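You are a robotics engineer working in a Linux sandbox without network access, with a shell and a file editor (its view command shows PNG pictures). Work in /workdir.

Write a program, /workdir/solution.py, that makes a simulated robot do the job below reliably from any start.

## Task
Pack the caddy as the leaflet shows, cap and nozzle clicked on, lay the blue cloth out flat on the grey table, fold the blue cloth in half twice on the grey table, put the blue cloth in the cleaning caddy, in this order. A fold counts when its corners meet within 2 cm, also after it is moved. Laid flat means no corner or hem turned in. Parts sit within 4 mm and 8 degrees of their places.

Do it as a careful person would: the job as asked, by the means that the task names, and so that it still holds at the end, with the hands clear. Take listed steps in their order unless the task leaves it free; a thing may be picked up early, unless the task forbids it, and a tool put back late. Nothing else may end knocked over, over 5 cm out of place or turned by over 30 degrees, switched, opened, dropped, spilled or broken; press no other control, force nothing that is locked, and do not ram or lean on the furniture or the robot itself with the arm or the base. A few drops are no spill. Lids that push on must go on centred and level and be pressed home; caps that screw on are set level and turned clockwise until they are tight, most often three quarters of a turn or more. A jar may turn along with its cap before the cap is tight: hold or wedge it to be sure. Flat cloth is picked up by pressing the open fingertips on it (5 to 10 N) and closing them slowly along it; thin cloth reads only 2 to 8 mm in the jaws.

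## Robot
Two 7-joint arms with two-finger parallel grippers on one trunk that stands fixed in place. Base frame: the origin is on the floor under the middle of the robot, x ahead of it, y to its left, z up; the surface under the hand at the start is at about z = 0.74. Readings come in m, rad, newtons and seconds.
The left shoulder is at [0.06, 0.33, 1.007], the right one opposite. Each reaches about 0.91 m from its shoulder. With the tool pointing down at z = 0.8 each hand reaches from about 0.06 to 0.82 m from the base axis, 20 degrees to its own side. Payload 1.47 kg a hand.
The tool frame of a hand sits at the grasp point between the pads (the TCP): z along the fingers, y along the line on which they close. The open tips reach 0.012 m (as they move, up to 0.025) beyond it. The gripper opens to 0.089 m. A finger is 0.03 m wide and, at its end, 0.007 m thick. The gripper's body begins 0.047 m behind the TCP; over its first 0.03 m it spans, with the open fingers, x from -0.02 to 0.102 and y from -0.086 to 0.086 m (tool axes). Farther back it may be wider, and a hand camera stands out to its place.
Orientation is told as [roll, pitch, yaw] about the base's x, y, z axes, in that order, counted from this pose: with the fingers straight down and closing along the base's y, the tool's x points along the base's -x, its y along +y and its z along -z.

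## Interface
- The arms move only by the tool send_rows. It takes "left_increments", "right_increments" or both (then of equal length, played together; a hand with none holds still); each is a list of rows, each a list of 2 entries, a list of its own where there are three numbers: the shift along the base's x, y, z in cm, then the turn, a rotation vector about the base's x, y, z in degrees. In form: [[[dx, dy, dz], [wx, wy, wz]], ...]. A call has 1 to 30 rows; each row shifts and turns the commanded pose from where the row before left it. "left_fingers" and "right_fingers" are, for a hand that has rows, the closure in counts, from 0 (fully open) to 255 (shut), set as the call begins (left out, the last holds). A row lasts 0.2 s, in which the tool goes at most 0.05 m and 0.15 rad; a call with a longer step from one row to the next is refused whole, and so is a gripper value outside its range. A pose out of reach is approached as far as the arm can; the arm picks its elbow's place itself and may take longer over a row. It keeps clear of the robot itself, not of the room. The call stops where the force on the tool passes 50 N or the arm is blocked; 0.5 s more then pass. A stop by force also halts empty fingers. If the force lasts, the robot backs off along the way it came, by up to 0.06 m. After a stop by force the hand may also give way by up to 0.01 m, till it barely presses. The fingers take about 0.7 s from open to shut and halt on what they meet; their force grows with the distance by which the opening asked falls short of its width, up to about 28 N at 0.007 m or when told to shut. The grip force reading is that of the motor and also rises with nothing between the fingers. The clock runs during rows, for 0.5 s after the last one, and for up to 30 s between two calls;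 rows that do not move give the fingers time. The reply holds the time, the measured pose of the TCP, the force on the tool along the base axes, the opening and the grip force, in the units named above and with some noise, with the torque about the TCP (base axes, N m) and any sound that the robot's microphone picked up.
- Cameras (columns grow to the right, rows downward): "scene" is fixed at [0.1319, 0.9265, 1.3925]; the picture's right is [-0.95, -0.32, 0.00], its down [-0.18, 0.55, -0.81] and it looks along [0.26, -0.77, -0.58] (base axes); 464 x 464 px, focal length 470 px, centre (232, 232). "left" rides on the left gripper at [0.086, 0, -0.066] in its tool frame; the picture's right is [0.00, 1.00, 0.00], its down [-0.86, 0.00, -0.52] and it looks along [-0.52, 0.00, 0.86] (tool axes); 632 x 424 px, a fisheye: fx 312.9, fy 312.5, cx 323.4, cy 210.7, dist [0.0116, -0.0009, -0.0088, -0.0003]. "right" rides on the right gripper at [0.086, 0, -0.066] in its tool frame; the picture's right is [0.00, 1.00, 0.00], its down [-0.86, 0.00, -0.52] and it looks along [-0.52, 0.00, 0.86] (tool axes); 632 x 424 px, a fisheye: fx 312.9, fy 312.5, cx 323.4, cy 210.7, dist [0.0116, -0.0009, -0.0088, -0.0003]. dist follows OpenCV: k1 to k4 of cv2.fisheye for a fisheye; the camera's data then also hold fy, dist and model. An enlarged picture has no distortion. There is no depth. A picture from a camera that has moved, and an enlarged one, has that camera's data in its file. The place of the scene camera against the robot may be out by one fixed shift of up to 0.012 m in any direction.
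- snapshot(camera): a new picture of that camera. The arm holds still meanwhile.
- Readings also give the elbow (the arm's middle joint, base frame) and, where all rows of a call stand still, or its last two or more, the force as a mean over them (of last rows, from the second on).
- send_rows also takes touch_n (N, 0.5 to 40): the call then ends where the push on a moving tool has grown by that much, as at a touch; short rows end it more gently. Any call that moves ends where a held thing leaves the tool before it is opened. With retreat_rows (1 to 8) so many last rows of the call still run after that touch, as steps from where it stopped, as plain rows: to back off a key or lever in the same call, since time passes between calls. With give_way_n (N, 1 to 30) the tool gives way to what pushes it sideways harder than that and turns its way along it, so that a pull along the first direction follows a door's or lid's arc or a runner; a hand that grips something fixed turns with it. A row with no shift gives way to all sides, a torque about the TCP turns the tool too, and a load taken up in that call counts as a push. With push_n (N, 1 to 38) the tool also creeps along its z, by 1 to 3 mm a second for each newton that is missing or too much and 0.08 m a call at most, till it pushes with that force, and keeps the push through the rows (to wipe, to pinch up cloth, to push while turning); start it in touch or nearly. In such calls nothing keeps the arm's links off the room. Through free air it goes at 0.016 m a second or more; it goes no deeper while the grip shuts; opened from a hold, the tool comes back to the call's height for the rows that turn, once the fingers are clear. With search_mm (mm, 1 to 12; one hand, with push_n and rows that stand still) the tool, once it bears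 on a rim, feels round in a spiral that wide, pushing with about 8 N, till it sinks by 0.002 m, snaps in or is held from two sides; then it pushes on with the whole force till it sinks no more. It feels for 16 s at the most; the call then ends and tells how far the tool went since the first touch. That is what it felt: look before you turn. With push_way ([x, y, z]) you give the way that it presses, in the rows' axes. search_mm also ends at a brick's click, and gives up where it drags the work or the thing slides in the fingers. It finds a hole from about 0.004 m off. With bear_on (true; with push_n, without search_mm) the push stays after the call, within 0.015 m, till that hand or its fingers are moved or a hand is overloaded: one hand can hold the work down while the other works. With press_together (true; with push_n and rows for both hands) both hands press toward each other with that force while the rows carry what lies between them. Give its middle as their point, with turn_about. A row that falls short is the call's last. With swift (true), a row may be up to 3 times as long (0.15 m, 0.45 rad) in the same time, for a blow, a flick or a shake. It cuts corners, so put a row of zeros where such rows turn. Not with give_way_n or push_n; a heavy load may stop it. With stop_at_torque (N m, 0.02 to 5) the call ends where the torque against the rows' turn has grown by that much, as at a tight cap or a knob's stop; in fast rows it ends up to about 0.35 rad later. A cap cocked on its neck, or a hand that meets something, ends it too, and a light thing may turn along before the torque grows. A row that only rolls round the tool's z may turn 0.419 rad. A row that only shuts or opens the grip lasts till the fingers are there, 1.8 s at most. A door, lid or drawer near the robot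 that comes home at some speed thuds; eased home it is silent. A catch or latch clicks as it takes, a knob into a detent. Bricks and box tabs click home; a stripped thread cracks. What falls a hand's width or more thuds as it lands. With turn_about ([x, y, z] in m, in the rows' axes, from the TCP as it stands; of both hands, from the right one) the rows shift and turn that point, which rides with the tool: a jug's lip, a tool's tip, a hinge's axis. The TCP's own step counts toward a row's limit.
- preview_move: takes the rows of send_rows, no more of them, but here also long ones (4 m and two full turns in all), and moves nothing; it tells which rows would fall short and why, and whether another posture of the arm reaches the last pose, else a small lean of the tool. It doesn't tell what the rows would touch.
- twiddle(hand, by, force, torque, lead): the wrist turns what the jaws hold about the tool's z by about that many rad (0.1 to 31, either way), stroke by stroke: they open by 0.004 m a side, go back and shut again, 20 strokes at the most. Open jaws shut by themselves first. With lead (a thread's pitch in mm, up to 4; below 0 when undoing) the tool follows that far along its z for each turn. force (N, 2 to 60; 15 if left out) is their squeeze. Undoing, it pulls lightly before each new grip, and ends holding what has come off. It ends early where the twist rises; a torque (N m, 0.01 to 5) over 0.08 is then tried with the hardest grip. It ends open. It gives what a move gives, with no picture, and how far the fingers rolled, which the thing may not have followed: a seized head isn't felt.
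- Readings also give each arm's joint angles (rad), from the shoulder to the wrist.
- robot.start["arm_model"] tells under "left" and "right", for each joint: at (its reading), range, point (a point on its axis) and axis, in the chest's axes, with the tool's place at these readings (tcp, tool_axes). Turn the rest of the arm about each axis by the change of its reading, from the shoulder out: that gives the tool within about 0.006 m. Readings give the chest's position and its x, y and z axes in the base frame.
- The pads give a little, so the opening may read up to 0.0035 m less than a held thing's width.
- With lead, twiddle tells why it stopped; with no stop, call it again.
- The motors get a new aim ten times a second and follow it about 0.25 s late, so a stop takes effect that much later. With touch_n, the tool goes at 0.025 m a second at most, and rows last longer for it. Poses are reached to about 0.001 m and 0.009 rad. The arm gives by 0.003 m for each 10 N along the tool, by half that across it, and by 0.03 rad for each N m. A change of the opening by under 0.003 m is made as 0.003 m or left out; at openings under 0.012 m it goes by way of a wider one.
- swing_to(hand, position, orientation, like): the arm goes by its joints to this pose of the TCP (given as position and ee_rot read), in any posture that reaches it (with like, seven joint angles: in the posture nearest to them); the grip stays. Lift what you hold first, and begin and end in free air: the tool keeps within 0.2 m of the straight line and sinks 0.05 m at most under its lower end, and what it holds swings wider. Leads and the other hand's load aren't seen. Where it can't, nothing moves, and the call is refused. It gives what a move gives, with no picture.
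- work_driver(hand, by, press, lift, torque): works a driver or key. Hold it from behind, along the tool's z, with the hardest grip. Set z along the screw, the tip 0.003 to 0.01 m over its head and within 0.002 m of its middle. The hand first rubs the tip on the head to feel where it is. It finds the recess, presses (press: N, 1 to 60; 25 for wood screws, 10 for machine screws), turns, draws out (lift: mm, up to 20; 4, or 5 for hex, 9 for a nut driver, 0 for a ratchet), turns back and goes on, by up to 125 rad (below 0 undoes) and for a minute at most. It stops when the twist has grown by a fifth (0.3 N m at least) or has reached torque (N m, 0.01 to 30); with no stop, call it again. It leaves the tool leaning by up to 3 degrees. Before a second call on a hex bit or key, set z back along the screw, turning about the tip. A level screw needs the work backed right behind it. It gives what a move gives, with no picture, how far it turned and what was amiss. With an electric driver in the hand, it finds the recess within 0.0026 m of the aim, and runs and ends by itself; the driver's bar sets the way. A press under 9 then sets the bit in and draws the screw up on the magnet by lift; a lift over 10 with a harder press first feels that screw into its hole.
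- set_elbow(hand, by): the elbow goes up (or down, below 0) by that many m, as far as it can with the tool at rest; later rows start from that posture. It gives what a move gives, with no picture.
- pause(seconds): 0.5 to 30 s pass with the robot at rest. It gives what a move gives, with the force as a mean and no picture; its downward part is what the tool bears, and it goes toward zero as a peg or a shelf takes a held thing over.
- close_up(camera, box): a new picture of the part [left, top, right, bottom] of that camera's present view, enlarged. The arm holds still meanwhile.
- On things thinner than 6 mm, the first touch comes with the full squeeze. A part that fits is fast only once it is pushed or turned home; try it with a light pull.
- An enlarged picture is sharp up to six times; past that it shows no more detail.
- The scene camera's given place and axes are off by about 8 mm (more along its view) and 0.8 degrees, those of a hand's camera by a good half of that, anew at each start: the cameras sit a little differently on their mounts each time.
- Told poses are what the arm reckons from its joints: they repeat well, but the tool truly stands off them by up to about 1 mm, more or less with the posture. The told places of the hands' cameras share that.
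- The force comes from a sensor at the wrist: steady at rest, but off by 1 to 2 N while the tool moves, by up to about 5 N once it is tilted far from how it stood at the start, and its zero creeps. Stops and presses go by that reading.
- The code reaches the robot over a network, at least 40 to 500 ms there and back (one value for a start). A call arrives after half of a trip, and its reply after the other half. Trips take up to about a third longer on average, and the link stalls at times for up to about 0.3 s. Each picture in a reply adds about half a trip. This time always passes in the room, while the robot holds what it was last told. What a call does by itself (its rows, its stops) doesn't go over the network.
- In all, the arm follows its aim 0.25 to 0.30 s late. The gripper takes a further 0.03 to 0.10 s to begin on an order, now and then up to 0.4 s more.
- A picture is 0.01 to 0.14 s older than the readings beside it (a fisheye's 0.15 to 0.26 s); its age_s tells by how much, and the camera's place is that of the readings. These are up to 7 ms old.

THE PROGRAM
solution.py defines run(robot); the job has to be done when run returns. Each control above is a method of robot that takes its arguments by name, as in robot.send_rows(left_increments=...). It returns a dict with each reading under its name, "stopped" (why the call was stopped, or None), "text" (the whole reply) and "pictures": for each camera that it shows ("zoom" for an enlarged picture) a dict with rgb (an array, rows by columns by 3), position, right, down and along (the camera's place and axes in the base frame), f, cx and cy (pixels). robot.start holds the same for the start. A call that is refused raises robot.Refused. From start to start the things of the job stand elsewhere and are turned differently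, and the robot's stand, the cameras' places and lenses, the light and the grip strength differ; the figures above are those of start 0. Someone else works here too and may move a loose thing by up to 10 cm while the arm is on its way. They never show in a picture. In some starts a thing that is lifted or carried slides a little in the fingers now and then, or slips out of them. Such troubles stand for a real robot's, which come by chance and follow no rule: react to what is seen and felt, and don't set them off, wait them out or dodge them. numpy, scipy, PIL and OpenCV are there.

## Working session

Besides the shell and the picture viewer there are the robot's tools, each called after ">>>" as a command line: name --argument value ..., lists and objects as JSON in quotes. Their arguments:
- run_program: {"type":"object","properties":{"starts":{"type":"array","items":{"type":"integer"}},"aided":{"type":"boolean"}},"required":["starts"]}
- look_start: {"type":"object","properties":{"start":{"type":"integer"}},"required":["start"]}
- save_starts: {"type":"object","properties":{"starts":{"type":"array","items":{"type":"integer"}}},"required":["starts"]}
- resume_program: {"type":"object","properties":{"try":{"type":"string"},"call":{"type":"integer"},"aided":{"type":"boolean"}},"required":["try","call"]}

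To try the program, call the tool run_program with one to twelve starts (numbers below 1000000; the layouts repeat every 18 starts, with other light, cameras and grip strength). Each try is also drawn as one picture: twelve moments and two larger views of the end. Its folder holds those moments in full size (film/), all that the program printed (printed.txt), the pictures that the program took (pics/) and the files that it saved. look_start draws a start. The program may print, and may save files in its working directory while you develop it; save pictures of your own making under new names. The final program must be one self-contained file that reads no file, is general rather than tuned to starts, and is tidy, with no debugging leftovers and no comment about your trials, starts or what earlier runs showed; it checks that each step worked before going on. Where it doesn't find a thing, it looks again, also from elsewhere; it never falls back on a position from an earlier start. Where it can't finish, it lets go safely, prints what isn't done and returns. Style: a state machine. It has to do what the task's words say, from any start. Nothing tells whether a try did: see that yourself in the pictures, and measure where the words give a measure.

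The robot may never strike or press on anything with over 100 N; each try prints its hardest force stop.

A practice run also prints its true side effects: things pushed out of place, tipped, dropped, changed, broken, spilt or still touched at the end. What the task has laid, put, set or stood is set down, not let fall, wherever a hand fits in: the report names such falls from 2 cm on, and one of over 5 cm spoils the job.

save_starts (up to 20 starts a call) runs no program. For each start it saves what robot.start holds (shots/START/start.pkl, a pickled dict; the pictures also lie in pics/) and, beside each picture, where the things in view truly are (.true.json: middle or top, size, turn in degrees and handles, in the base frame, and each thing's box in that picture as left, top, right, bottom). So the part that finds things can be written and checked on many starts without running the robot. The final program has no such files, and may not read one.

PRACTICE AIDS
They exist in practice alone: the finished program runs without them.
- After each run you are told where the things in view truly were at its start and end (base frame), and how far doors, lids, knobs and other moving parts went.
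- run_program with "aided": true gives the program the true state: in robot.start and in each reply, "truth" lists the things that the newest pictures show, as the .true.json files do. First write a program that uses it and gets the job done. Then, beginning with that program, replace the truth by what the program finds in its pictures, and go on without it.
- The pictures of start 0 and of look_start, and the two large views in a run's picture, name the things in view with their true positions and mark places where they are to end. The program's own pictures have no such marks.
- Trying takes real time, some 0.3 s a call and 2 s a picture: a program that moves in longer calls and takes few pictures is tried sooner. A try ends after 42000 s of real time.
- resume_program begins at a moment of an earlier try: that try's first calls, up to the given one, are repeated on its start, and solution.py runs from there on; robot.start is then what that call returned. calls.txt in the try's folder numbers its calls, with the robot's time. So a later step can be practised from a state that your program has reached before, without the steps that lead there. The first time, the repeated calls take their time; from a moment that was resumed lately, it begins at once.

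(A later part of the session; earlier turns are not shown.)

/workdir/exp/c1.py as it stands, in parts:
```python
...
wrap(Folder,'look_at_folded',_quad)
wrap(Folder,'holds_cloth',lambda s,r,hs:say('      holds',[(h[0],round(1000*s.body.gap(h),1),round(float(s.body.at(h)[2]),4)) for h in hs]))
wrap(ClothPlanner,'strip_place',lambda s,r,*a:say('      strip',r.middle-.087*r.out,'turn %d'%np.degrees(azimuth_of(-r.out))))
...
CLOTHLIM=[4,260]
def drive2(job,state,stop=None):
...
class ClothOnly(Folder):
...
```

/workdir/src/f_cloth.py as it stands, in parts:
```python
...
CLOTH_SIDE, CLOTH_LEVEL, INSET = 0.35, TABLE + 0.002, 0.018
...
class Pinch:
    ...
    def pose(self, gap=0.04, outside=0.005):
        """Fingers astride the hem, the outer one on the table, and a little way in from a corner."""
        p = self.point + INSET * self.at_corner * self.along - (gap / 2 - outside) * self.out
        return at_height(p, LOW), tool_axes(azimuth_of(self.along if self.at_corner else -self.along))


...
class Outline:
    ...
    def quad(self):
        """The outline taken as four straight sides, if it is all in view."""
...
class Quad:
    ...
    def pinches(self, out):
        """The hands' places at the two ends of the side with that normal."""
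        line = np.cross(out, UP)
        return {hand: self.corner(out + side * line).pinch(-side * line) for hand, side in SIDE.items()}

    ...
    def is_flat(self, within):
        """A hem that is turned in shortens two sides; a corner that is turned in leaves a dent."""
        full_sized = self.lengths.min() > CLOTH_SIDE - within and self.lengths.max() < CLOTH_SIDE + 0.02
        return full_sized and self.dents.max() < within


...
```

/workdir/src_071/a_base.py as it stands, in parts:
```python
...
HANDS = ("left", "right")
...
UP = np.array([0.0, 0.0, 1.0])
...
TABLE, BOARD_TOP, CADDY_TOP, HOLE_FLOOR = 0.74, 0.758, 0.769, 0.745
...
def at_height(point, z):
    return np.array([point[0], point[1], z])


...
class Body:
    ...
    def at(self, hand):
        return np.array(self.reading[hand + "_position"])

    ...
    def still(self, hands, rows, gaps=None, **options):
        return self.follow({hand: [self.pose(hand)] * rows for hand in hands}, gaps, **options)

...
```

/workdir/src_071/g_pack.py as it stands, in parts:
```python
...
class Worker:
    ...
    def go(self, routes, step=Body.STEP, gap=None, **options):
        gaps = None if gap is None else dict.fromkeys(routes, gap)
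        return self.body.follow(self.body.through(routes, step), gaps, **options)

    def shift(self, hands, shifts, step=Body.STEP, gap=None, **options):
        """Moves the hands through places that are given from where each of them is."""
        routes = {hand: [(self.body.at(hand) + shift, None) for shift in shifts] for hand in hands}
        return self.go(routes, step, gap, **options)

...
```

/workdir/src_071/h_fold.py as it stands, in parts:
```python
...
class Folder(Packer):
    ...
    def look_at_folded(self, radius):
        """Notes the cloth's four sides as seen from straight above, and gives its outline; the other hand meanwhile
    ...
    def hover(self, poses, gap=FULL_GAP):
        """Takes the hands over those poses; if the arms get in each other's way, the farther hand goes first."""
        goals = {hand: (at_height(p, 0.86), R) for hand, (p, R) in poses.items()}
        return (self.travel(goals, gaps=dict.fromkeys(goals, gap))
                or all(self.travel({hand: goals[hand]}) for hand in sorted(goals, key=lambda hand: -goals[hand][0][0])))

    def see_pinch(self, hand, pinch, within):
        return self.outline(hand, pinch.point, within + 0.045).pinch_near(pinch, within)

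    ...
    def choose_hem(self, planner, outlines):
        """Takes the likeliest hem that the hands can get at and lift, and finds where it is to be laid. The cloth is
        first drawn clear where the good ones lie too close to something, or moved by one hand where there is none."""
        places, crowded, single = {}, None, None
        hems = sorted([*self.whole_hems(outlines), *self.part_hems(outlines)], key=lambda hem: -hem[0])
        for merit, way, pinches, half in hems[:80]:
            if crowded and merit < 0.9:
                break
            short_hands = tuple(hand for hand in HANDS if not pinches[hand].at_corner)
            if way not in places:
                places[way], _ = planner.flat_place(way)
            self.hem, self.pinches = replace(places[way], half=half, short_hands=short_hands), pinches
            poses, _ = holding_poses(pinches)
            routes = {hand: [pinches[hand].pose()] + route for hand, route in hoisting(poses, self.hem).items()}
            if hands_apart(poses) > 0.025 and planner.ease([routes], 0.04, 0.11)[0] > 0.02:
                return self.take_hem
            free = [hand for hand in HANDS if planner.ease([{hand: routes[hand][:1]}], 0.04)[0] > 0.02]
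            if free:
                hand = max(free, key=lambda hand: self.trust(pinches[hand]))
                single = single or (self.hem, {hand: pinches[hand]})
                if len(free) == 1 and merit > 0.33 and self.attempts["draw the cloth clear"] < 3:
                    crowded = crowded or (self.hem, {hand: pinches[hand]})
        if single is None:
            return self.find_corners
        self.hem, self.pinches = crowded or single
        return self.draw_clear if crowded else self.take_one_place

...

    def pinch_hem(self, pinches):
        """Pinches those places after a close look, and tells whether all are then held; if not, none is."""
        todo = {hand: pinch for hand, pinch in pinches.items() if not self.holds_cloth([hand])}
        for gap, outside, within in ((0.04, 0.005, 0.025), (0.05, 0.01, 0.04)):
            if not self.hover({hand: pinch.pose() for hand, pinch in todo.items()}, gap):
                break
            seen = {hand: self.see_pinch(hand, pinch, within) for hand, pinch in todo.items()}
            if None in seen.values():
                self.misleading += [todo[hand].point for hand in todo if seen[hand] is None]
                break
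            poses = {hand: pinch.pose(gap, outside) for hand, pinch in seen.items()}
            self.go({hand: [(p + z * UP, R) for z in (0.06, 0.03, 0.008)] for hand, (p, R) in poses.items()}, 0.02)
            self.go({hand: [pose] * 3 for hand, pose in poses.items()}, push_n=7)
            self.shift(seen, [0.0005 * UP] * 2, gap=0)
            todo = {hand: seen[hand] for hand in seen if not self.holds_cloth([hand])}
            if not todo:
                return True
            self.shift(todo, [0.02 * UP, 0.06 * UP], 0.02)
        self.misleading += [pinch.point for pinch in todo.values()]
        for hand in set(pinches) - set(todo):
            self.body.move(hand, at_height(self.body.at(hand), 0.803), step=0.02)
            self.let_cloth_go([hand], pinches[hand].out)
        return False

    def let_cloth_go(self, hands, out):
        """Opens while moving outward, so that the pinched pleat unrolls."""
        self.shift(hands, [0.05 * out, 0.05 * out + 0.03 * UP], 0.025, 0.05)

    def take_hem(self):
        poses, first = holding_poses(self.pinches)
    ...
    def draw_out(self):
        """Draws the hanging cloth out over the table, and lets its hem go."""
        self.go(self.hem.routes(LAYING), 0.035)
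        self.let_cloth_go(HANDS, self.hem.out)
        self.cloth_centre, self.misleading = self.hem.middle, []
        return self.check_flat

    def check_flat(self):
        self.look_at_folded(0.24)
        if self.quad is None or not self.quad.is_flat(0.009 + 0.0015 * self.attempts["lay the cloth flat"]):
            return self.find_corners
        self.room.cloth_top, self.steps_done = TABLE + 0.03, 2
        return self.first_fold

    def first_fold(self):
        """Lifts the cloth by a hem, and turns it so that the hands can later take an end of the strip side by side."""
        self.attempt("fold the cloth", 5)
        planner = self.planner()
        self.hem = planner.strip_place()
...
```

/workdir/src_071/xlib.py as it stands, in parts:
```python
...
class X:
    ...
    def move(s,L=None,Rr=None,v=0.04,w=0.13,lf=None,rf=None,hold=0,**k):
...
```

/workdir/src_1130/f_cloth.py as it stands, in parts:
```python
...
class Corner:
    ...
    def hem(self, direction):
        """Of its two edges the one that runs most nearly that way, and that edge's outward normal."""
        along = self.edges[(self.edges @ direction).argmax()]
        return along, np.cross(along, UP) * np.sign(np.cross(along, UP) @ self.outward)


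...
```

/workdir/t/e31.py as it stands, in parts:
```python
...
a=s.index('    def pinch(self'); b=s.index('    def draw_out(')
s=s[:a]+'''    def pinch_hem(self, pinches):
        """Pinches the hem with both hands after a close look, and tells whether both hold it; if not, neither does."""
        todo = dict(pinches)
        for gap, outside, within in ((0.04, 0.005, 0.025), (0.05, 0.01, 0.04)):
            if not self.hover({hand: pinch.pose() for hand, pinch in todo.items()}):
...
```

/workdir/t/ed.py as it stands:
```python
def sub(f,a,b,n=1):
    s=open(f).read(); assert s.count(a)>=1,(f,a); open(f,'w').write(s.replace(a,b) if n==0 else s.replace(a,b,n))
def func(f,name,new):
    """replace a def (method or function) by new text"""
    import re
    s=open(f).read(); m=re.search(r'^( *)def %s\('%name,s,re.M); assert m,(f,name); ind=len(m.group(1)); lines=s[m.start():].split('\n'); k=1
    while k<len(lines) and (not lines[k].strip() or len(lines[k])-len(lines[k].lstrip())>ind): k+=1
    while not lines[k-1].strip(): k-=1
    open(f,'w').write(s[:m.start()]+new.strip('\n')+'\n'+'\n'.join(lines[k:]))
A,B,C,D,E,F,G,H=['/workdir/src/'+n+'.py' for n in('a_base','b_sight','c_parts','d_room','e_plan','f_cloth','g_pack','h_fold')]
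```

```bash
cd /workdir && python3 - <<'E'
exec(open('t/ed.py').read())
sub(H,"""            self.hem, self.pinches = replace(places[way], half=half, short_hands=short_hands), pinches
""","""            middle = places[way].middle + 0.7 * (way < 0) * (0.135 - half) * places[way].out
            self.hem, self.pinches = replace(places[way], middle=middle, half=half, short_hands=short_hands), pinches
""")
func(H,'pinch_hem','''
    def pinch_hem(self, pinches):
        """Pinches those places after a close look, and tells whether all are then held; if not, none is. Jaws that
        close too far have only the very hem, which would slip out."""
        todo = {hand: pinch for hand, pinch in pinches.items() if not self.holds_cloth([hand])}
        for gap, outside, within, thin in ((0.04, 0.005, 0.025, 0.0018), (0.05, 0.01, 0.04, 0.0014)):
            if not self.hover({hand: pinch.pose() for hand, pinch in todo.items()}, gap):
                break
            seen = {hand: self.see_pinch(hand, pinch, within) for hand, pinch in todo.items()}
            if None in seen.values():
                self.misleading += [todo[hand].point for hand in todo if seen[hand] is None]
                break
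            poses = {hand: pinch.pose(gap, outside) for hand, pinch in seen.items()}
            self.go({hand: [(p + z * UP, R) for z in (0.06, 0.03, 0.008)] for hand, (p, R) in poses.items()}, 0.02)
            self.go({hand: [pose] * 3 for hand, pose in poses.items()}, push_n=7)
            self.shift(seen, [0.0005 * UP] * 2, gap=0)
            todo = {hand: seen[hand] for hand in seen if not self.holds_cloth([hand], thin)}
            if not todo:
                return True
            self.undo_pinches(todo)
        self.misleading += [pinch.point for pinch in todo.values()]
        self.undo_pinches({hand: pinch for hand, pinch in pinches.items() if hand not in todo})
        return False

    def undo_pinches(self, pinches):
        for hand, pinch in pinches.items():
            self.body.move(hand, at_height(self.body.at(hand), 0.803), step=0.02)
            self.let_cloth_go([hand], pinch.out)
''')
func(H,'holds_cloth','''
    def holds_cloth(self, hands, thin=0.0008):
        return all(thin < self.body.gap(hand) < 0.016 for hand in hands)
''')
func(H,'check_flat','''
    def check_flat(self):
        """Looks whether the cloth lies flat. If it is still doubled, the edge that was held is likely a crease."""
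        outline = self.look_at_folded(0.24)
        if outline.area < 0.6 * CLOTH_SIDE ** 2:
            self.misleading = [point for point in outline.points[::25] if (point - self.hem.middle) @ self.hem.out > 0.11]
        if self.quad is None or not self.quad.is_flat(0.009 + 0.0015 * self.attempts["lay the cloth flat"]):
            return self.find_corners
        self.room.cloth_top, self.steps_done = TABLE + 0.03, 2
        return self.first_fold
''')
E
sed -i "s/lambda s,r,hs:say('      holds'/lambda s,r,hs,*a:say('      holds'/" exp/c1.py
cat > exp/loss.py <<'E'
class Loss(ClothOnly):
    def hang_cloth(self):
        if not self.attempts['lay the cloth flat'] and not hasattr(self,'lost'):
            self.lost=HANDS[int(1e4*self.body.robot.start['left_position'][0])%2]
            self.shift(HANDS,[.07*UP]); self.body.still([self.lost],3,{self.lost:.03})
        return super().hang_cloth()
def experiment(robot):
    CLOTHLIM[:]=[12,900]
    j=Loss(robot); drive2(j,j.look_round,'first_fold')
E
cat > exp/flat.py <<'E'
def experiment(robot):
    CLOTHLIM[:]=[12,900]
    j=ClothOnly(robot); drive2(j,j.look_round,'first_fold')
E
cat mkp.sh; python3 - <<'E'
import re,glob
# area after each lay and what the next lay achieved
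for f in sorted(glob.glob('runs/0[5-7]*/log.txt')):
    out=[]; ch=None
    for l in open(f):
        if l.strip().startswith('choose take_hem'): ch=re.findall(r"\('([lr])', '(C\d|--)[^']*', '(P?)'\)",l),re.search(r'out (-?\d+)',l).group(1)
        m=re.match(r'#\d+ t=\d+ real=\d+ CHECK_FLAT .* open (\S+)',l)
        if m and ch: out.append('%s%s>%s'%(''.join(a[1]+a[2] for a in ch[0]),'n' if abs(int(ch[1]))>90 else 'f',m.group(1))); ch=None
        if 'TRAIL_CLOTH' in l: out.append('TR')
    if len(out)>1 and any(float(o.split('>')[1])<.75 for o in out if '>' in o): print(f[5:-8],' '.join(out))
E
```

```text
#!/bin/bash
cd /workdir; cat src/a_base.py src/b_*.py src/c_parts.py src/d_room.py src/e_*.py src/f_*.py src/g_*.py src/h_*.py src/i_run.py src/dev.py src/dev2.py "$@" 2>/dev/null > solution.py; python3 -m py_compile solution.py
051_start78 C2--Pf>0.77 C1C2n>0.42 C1--Pf>0.54 C2--Pn>0.76 C2C3n>1.00
055_start122 C3C2f>0.50 C1--Pf>0.64 C0--Pf>0.74 ----Pf>0.84 C0C3f>0.98
059_start140 C3C2f>0.98 C1--Pf>0.31
062_start140 C3C2f>0.40 ----Pf>0.51
062_start40 C2--Pf>0.84 C0C1n>1.00 ----Pf>0.48 C1--Pn>0.99
063_start160 C3C2f>0.99 ----Pn>0.74 C1C0f>0.99
067_start176 TR C3C0Pf>0.62 C3--Pf>0.64 --C0n>0.95 C2C1f>1.00
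071_start230 TR ----Pf>0.44 C1--Pf>0.32 C1--Pf>0.31 ----Pf>0.41 C1--Pf>0.46 ----Pf>0.45
```

```bash
cd /workdir && python3 - <<'E'
exec(open('t/ed.py').read())
sub(H,"""        outline = self.look_at_folded(0.24)
        if outline.area < 0.6 * CLOTH_SIDE ** 2:
            self.misleading = [point for point in outline.points[::25] if (point - self.hem.middle) @ self.hem.out > 0.11]
""","""        outline, hem = self.look_at_folded(0.24), self.hem
        if outline.area < 0.7 * CLOTH_SIDE ** 2:
            self.misleading = [point for point in outline.points[::25] if (point - hem.middle) @ hem.out > 0.11]
""")
E
./mkp.sh exp/c1.py exp/flat.py; python3 t/mock.py 2>&1 | cut -c1-400
```

```text
choose_hem -> take_hem 1.2s | draw_clear -> find_corners 0.1s | hang_cloth -> trail_cloth 0.0s | draw_out -> check_flat 0.0s | widen_gap -> find_corners 0.1s | make_room -> find_part 0.0s | hoist_folded -> stow_folded 0.0s | stow_folded -> check_stowed 0.6s | check_stowed GiveUp the cloth doesn't lie within the caddy's tray
put_cloth_down -> find_corners 0.0s | let_everything_go -> None 0.0s | 
choose_hem -> draw_clear 1.1s | draw_clear -> find_corners 0.1s | hang_cloth -> trail_cloth 0.0s | draw_out -> check_flat 0.0s | widen_gap -> find_corners 0.1s | make_room -> find_part 0.0s | hoist_folded -> stow_folded 0.0s | stow_folded -> check_stowed 0.6s | check_stowed GiveUp the cloth doesn't lie within the caddy's tray
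put_cloth_down -> find_corners 0.0s | let_everything_go -> None 0.0s | 
choose_hem -> take_hem 1.2s | draw_clear -> find_corners 0.1s | hang_cloth -> trail_cloth 0.0s | draw_out -> check_flat 0.0s | widen_gap -> find_corners 0.1s | make_room -> find_part 0.0s | hoist_folded -> stow_folded 0.0s | stow_folded -> check_stowed 0.0s | check_stowed GiveUp the cloth doesn't lie within the caddy's tray
put_cloth_down -> find_corners 0.0s | let_everything_go -> None 0.0s | 
```

>>> run_program --starts '[248,266,284,302,320,338]' --aided true

```text
start 248: the program ran to its end; ended at 114 s after 49 calls; force stops 0; side effects: none; picture: runs/072_start248/film.png
truly, at the start (base frame, m): cleaning caddy middle [0.457, -0.304, 0.755], turned 121.0 degrees; screen spray middle [0.438, 0.257, 0.758], turned 174.0 degrees; keyboard brush middle [0.421, 0.372, 0.802], turned -98.0 degrees; air blower middle [0.562, 0.317, 0.805], turned -147.0 degrees; spray cap middle [0.478, 0.438, 0.754], turned 126.0 degrees; blower nozzle middle [0.553, 0.422, 0.746], turned 152.0 degrees; blue cloth middle [0.391, 0.142, 0.757], its own corners [[0.431, 0.231, 0.741], [0.338, 0.173, 0.741], [0.301, 0.052, 0.741], [0.519, 0.174, 0.744]], 29% lying open; grey table top [0.595, 0.015, 0.74], turned 90.0 degrees; cleaning caddy top [0.488, -0.285, 0.745], turned 121.0 degrees; parts board middle [0.421, 0.372, 0.753], turned -98.0 degrees
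truly, at the end (base frame, m): cleaning caddy middle [0.457, -0.304, 0.755], turned 121.0 degrees; screen spray middle [0.438, 0.257, 0.758], turned 174.0 degrees; keyboard brush middle [0.431, 0.405, 0.802], turned -109.0 degrees; air blower middle [0.559, 0.324, 0.805], turned -159.0 degrees; spray cap middle [0.482, 0.451, 0.754], turned 134.0 degrees; blower nozzle middle [0.557, 0.43, 0.746], turned 156.0 degrees; blue cloth middle [0.455, 0.048, 0.742], its own corners [[0.244, 0.186, 0.741], [0.322, -0.146, 0.741], [0.667, -0.088, 0.741], [0.584, 0.255, 0.744]], 97% lying open; grey table top [0.595, 0.015, 0.74], turned 90.0 degrees; cleaning caddy top [0.488, -0.285, 0.745], turned 121.0 degrees
0 packed 2 done t=112 open 0.97 top 27 C [[244, 186, 1], [322, -146, 1], [667, -88

start 266: the program ran to its end; ended at 97 s after 49 calls; force stops 0; side effects: none; picture: runs/072_start266/film.png
truly, at the start (base frame, m): cleaning caddy middle [0.457, -0.304, 0.755], turned 121.0 degrees; screen spray middle [0.438, 0.257, 0.758], turned 174.0 degrees; keyboard brush middle [0.421, 0.372, 0.802], turned -98.0 degrees; air blower middle [0.562, 0.317, 0.805], turned -147.0 degrees; spray cap middle [0.478, 0.438, 0.754], turned 126.0 degrees; blower nozzle middle [0.553, 0.422, 0.746], turned 152.0 degrees; blue cloth middle [0.391, 0.142, 0.757], its own corners [[0.431, 0.231, 0.741], [0.339, 0.173, 0.741], [0.301, 0.052, 0.741], [0.519, 0.174, 0.744]], 29% lying open; grey table top [0.595, 0.015, 0.74], turned 90.0 degrees; cleaning caddy top [0.488, -0.286, 0.745], turned 121.0 degrees; parts board middle [0.421, 0.372, 0.753], turned -98.0 degrees
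truly, at the end (base frame, m): cleaning caddy middle [0.457, -0.304, 0.755], turned 121.0 degrees; screen spray middle [0.438, 0.257, 0.758], turned 174.0 degrees; keyboard brush middle [0.432, 0.405, 0.802], turned -109.0 degrees; air blower middle [0.559, 0.324, 0.805], turned -159.0 degrees; spray cap middle [0.482, 0.451, 0.754], turned 135.0 degrees; blower nozzle middle [0.557, 0.43, 0.746], turned 156.0 degrees; blue cloth middle [0.457, 0.044, 0.741], its own corners [[0.245, 0.181, 0.741], [0.322, -0.151, 0.741], [0.667, -0.09, 0.741], [0.585, 0.244, 0.753]], 97% lying open; grey table top [0.595, 0.015, 0.74], turned 90.0 degrees; cleaning caddy top [0.488, -0.286, 0.745], turned 121.0 degrees
0 packed 2 done t=97 open 0.97 top 19 C [[245, 181, 1], [322, -151, 1], [667, -90

start 284: the program ran to its end; ended at 128 s after 60 calls; force stops 0; side effects: none; picture: runs/072_start284/film.png
truly, at the start (base frame, m): cleaning caddy middle [0.457, -0.304, 0.755], turned 121.0 degrees; screen spray middle [0.438, 0.257, 0.758], turned 174.0 degrees; keyboard brush middle [0.421, 0.372, 0.802], turned -98.0 degrees; air blower middle [0.562, 0.317, 0.805], turned -147.0 degrees; spray cap middle [0.478, 0.438, 0.754], turned 126.0 degrees; blower nozzle middle [0.553, 0.422, 0.746], turned 152.0 degrees; blue cloth middle [0.391, 0.142, 0.757], its own corners [[0.431, 0.231, 0.741], [0.338, 0.173, 0.741], [0.301, 0.052, 0.741], [0.519, 0.174, 0.744]], 29% lying open; grey table top [0.595, 0.015, 0.74], turned 90.0 degrees; cleaning caddy top [0.488, -0.285, 0.745], turned 121.0 degrees; parts board middle [0.421, 0.372, 0.753], turned -98.0 degrees
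truly, at the end (base frame, m): cleaning caddy middle [0.457, -0.304, 0.755], turned 121.0 degrees; screen spray middle [0.438, 0.257, 0.759], turned 174.0 degrees; keyboard brush middle [0.432, 0.407, 0.802], turned -109.0 degrees; air blower middle [0.559, 0.324, 0.805], turned -159.0 degrees; spray cap middle [0.483, 0.452, 0.754], turned 136.0 degrees; blower nozzle middle [0.557, 0.431, 0.746], turned 157.0 degrees; blue cloth middle [0.494, 0.045, 0.742], its own corners [[0.324, 0.228, 0.741], [0.318, -0.128, 0.741], [0.666, -0.132, 0.741], [0.668, 0.22, 0.744]], 98% lying open; grey table top [0.595, 0.015, 0.74], turned 90.0 degrees; cleaning caddy top [0.488, -0.285, 0.745], turned 121.0 degrees
0 packed 2 done t=128 open 0.98 top 27 C [[324, 228, 1], [318, -128, 1], [666, -13

start 302: the program ran to its end; ended at 89 s after 42 calls; force stops 0; side effects: none; picture: runs/072_start302/film.png
truly, at the start (base frame, m): cleaning caddy middle [0.457, -0.304, 0.755], turned 121.0 degrees; screen spray middle [0.438, 0.257, 0.758], turned 174.0 degrees; keyboard brush middle [0.421, 0.372, 0.802], turned -98.0 degrees; air blower middle [0.562, 0.317, 0.805], turned -147.0 degrees; spray cap middle [0.478, 0.438, 0.754], turned 126.0 degrees; blower nozzle middle [0.553, 0.422, 0.746], turned 152.0 degrees; blue cloth middle [0.391, 0.142, 0.757], its own corners [[0.431, 0.231, 0.741], [0.339, 0.173, 0.741], [0.301, 0.052, 0.741], [0.519, 0.174, 0.744]], 29% lying open; grey table top [0.595, 0.015, 0.74], turned 90.0 degrees; cleaning caddy top [0.488, -0.286, 0.745], turned 121.0 degrees; parts board middle [0.421, 0.372, 0.753], turned -98.0 degrees
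truly, at the end (base frame, m): cleaning caddy middle [0.457, -0.304, 0.755], turned 121.0 degrees; screen spray middle [0.438, 0.257, 0.758], turned 174.0 degrees; keyboard brush middle [0.431, 0.404, 0.802], turned -108.0 degrees; air blower middle [0.559, 0.323, 0.805], turned -158.0 degrees; spray cap middle [0.482, 0.45, 0.754], turned 134.0 degrees; blower nozzle middle [0.557, 0.43, 0.746], turned 156.0 degrees; blue cloth middle [0.457, 0.047, 0.742], its own corners [[0.243, 0.182, 0.741], [0.326, -0.15, 0.741], [0.665, -0.088, 0.741], [0.581, 0.252, 0.741]], 96% lying open; grey table top [0.595, 0.015, 0.74], turned 90.0 degrees; cleaning caddy top [0.488, -0.286, 0.745], turned 121.0 degrees
0 packed 2 done t=89 open 0.96 top 27 C [[243, 182, 1], [326, -150, 1], [665, -88

start 320: the program ran to its end; ended at 133 s after 67 calls; force stops 0; side effects: none; picture: runs/072_start320/film.png
truly, at the start (base frame, m): cleaning caddy middle [0.457, -0.304, 0.755], turned 121.0 degrees; screen spray middle [0.438, 0.257, 0.758], turned 174.0 degrees; keyboard brush middle [0.421, 0.372, 0.802], turned -98.0 degrees; air blower middle [0.562, 0.317, 0.805], turned -147.0 degrees; spray cap middle [0.478, 0.438, 0.754], turned 126.0 degrees; blower nozzle middle [0.553, 0.422, 0.746], turned 152.0 degrees; blue cloth middle [0.391, 0.142, 0.757], its own corners [[0.431, 0.231, 0.741], [0.338, 0.173, 0.741], [0.301, 0.052, 0.741], [0.519, 0.174, 0.744]], 29% lying open; grey table top [0.595, 0.015, 0.74], turned 90.0 degrees; cleaning caddy top [0.488, -0.285, 0.745], turned 121.0 degrees; parts board middle [0.421, 0.372, 0.753], turned -98.0 degrees; caddy leaflet middle [0.856, 0.046, 0.873], turned -94.0 degrees
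truly, at the end (base frame, m): cleaning caddy middle [0.457, -0.304, 0.755], turned 121.0 degrees; screen spray middle [0.438, 0.257, 0.758], turned 174.0 degrees; keyboard brush middle [0.432, 0.405, 0.802], turned -109.0 degrees; air blower middle [0.559, 0.324, 0.805], turned -159.0 degrees; spray cap middle [0.482, 0.451, 0.754], turned 135.0 degrees; blower nozzle middle [0.557, 0.43, 0.746], turned 156.0 degrees; blue cloth middle [0.494, 0.045, 0.742], its own corners [[0.326, 0.228, 0.741], [0.317, -0.127, 0.741], [0.665, -0.131, 0.753], [0.67, 0.216, 0.741]], 98% lying open; grey table top [0.595, 0.015, 0.74], turned 90.0 degrees; cleaning caddy top [0.488, -0.285, 0.745], turned 121.0 degrees
0 packed 2 done t=132 open 0.98 top 27 C [[326, 228, 1], [317, -127, 1], [665, -13

start 338: the program ran to its end; ended at 100 s after 51 calls; force stops 0; side effects: none; picture: runs/072_start338/film.png
truly, at the start (base frame, m): cleaning caddy middle [0.457, -0.304, 0.755], turned 121.0 degrees; screen spray middle [0.438, 0.257, 0.758], turned 174.0 degrees; keyboard brush middle [0.421, 0.372, 0.802], turned -98.0 degrees; air blower middle [0.562, 0.317, 0.805], turned -147.0 degrees; spray cap middle [0.478, 0.438, 0.754], turned 126.0 degrees; blower nozzle middle [0.553, 0.422, 0.746], turned 152.0 degrees; blue cloth middle [0.391, 0.142, 0.757], its own corners [[0.431, 0.231, 0.741], [0.339, 0.173, 0.741], [0.301, 0.052, 0.741], [0.519, 0.174, 0.744]], 29% lying open; grey table top [0.595, 0.015, 0.74], turned 90.0 degrees; cleaning caddy top [0.488, -0.286, 0.745], turned 121.0 degrees; parts board middle [0.421, 0.372, 0.753], turned -98.0 degrees
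truly, at the end (base frame, m): cleaning caddy middle [0.457, -0.304, 0.755], turned 121.0 degrees; screen spray middle [0.438, 0.257, 0.758], turned 174.0 degrees; keyboard brush middle [0.43, 0.405, 0.802], turned -109.0 degrees; air blower middle [0.558, 0.324, 0.805], turned -158.0 degrees; spray cap middle [0.482, 0.45, 0.754], turned 133.0 degrees; blower nozzle middle [0.557, 0.43, 0.746], turned 155.0 degrees; blue cloth middle [0.456, 0.044, 0.742], its own corners [[0.245, 0.182, 0.741], [0.322, -0.15, 0.741], [0.67, -0.094, 0.741], [0.586, 0.243, 0.752]], 97% lying open; grey table top [0.595, 0.015, 0.74], turned 90.0 degrees; cleaning caddy top [0.488, -0.286, 0.745], turned 121.0 degrees
0 packed 2 done t=100 open 0.97 top 25 C [[245, 182, 1], [322, -150, 1], [670, -94
```

```bash
cd /workdir && for f in runs/072_*/log.txt; do echo $f; grep -E "holds \[\('[lr]', [0-9]\.|choose|CHECK_FLAT|TRAIL|pinch " $f | cut -c1-110 | tr -s ' ' | grep -v "1\.11" | tr '\n' ';' | cut -c1-900; echo; done
```

```text
runs/072_start248/log.txt
 choose take_hem [('l', 'C3[-1 1] s0.59', ''), ('r', 'C2[-1 -1] s0.66', '')] out 12 [460 45] #29 top 0.; pinch left C3[0 2] s0.19 #31; pinch right C2[ 1 -1] s-0.04 #32; holds [('l', 2.4, 0.7666)]; holds [('r', 0.0, 0.7661)]; pinch right C2[2 0] s0.39 #39; holds [('r', 2.4, 0.7658)];#46 t=106 real=221 CHECK_FLAT gaps 50.3 49.6 apart 302 open 0.97 top 27 C [[244, 186, 1], [322, -146, 1], [667;

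runs/072_start266/log.txt
 choose take_hem [('l', 'C3[ 0 -1] s0.58', ''), ('r', 'C2[-1 -1] s0.68', '')] out 12 [460 40] #29 top 0.; pinch left C3[0 1] s0.06 #31; pinch right C2[ 0 -1] s0.09 #32; holds [('l', 2.8, 0.7667)]; holds [('r', 0.8, 0.7662)]; pinch right C2[0 0] s0.50 #39; holds [('r', 2.4, 0.7658)];#46 t=91 real=208 CHECK_FLAT gaps 50.4 50.0 apart 311 open 0.97 top 19 C [[245, 181, 1], [322, -151, 1], [667,;

runs/072_start284/log.txt
 choose take_hem [('l', 'C3[-1 1] s0.51', ''), ('r', 'C2[ 0 -1] s0.67', '')] out 12 [460 40] #29 top 0.; pinch left C3[0 2] s-0.05 #31; pinch right C2[ 1 -2] s0.00 #32; holds [('l', 2.4, 0.767)]; holds [('r', 2.9, 0.7664)];#39 t=86 real=171 CHECK_FLAT gaps 50.4 50.4 apart 309 open 0.90 top 29 C [[242, 171, 1], [357, -158, 1], [647,; choose take_hem [('l', 'C0[0 0] s0.74', ''), ('r', 'C1[-1 0] s0.71', '')] out -180 [490 50] #47 top 1.; pinch left C0[0 0] s0.25 #49; pinch right C1[1 1] s0.05 #50; holds [('l', 2.4, 0.7668)]; holds [('r', 2.4, 0.7661)];#57 t=124 real=259 CHECK_FLAT gaps 49.9 50.4 apart 321 open 0.98 top 27 C [[324, 228, 1], [318, -128, 1], [666;

runs/072_start302/log.txt
 choose take_hem [('l', 'C3[-2 -2] s0.58', ''), ('r', 'C2[ 0 -3] s0.68', '')] out 12 [460 40] #29 top 0.; pinch left C3[-1 0] s0.00 #31; pinch right C2[ 2 -2] s0.10 #32; holds [('l', 2.4, 0.7661)]; holds [('r', 2.7, 0.7668)];#39 t=83 real=177 CHECK_FLAT gaps 49.5 50.4 apart 312 open 0.96 top 27 C [[243, 182, 1], [326, -150, 1], [665,;

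runs/072_start320/log.txt
 choose take_hem [('l', 'C3[-1 1] s0.59', ''), ('r', 'C2[1 0] s0.80', '')] out 12 [460 40] #29 top 0.70; pinch left C3[-1 2] s0.17 #31; pinch right C2[1 0] s0.06 #32; holds [('l', 2.8, 0.7655)]; holds [('r', 0.0, 0.7672)]; pinch right C2[2 0] s0.48 #39; holds [('r', 6.4, 0.767)];#46 t=93 real=220 CHECK_FLAT gaps 50.4 50.0 apart 305 open 0.91 top 29 C [[248, 173, 1], [341, -154, 1], [633,; choose take_hem [('l', 'C0[1 0] s0.74', ''), ('r', 'C1[0 1] s0.70', '')] out -180 [490 50] #54 top 1.57; pinch left C0[0 0] s0.27 #56; pinch right C1[1 1] s0.01 #57; holds [('l', 2.4, 0.7662)]; holds [('r', 2.4, 0.7665)];#64 t=128 real=309 CHECK_FLAT gaps 50.0 50.4 apart 319 open 0.98 top 27 C [[326, 228, 1], [317, -127, 1], [665;

runs/072_start338/log.txt
 choose take_hem [('l', 'C3[-1 0] s0.53', ''), ('r', 'C2[ 0 -2] s0.69', '')] out 12 [460 40] #29 top 0.; pinch left C3[0 3] s0.09 #31; pinch right C2[ 1 -1] s0.04 #32; holds [('l', 3.0, 0.7662)]; holds [('r', 0.0, 0.7666)]; pinch right C2[1 1] s0.41 #39; holds [('r', 3.3, 0.7663)];#46 t=92 real=220 CHECK_FLAT gaps 50.3 50.3 apart 310 open 0.97 top 25 C [[245, 182, 1], [322, -150, 1], [670,;
```

```bash
cd /workdir && ./mkp.sh exp/c1.py exp/loss.py
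```

```text
(no output)
```

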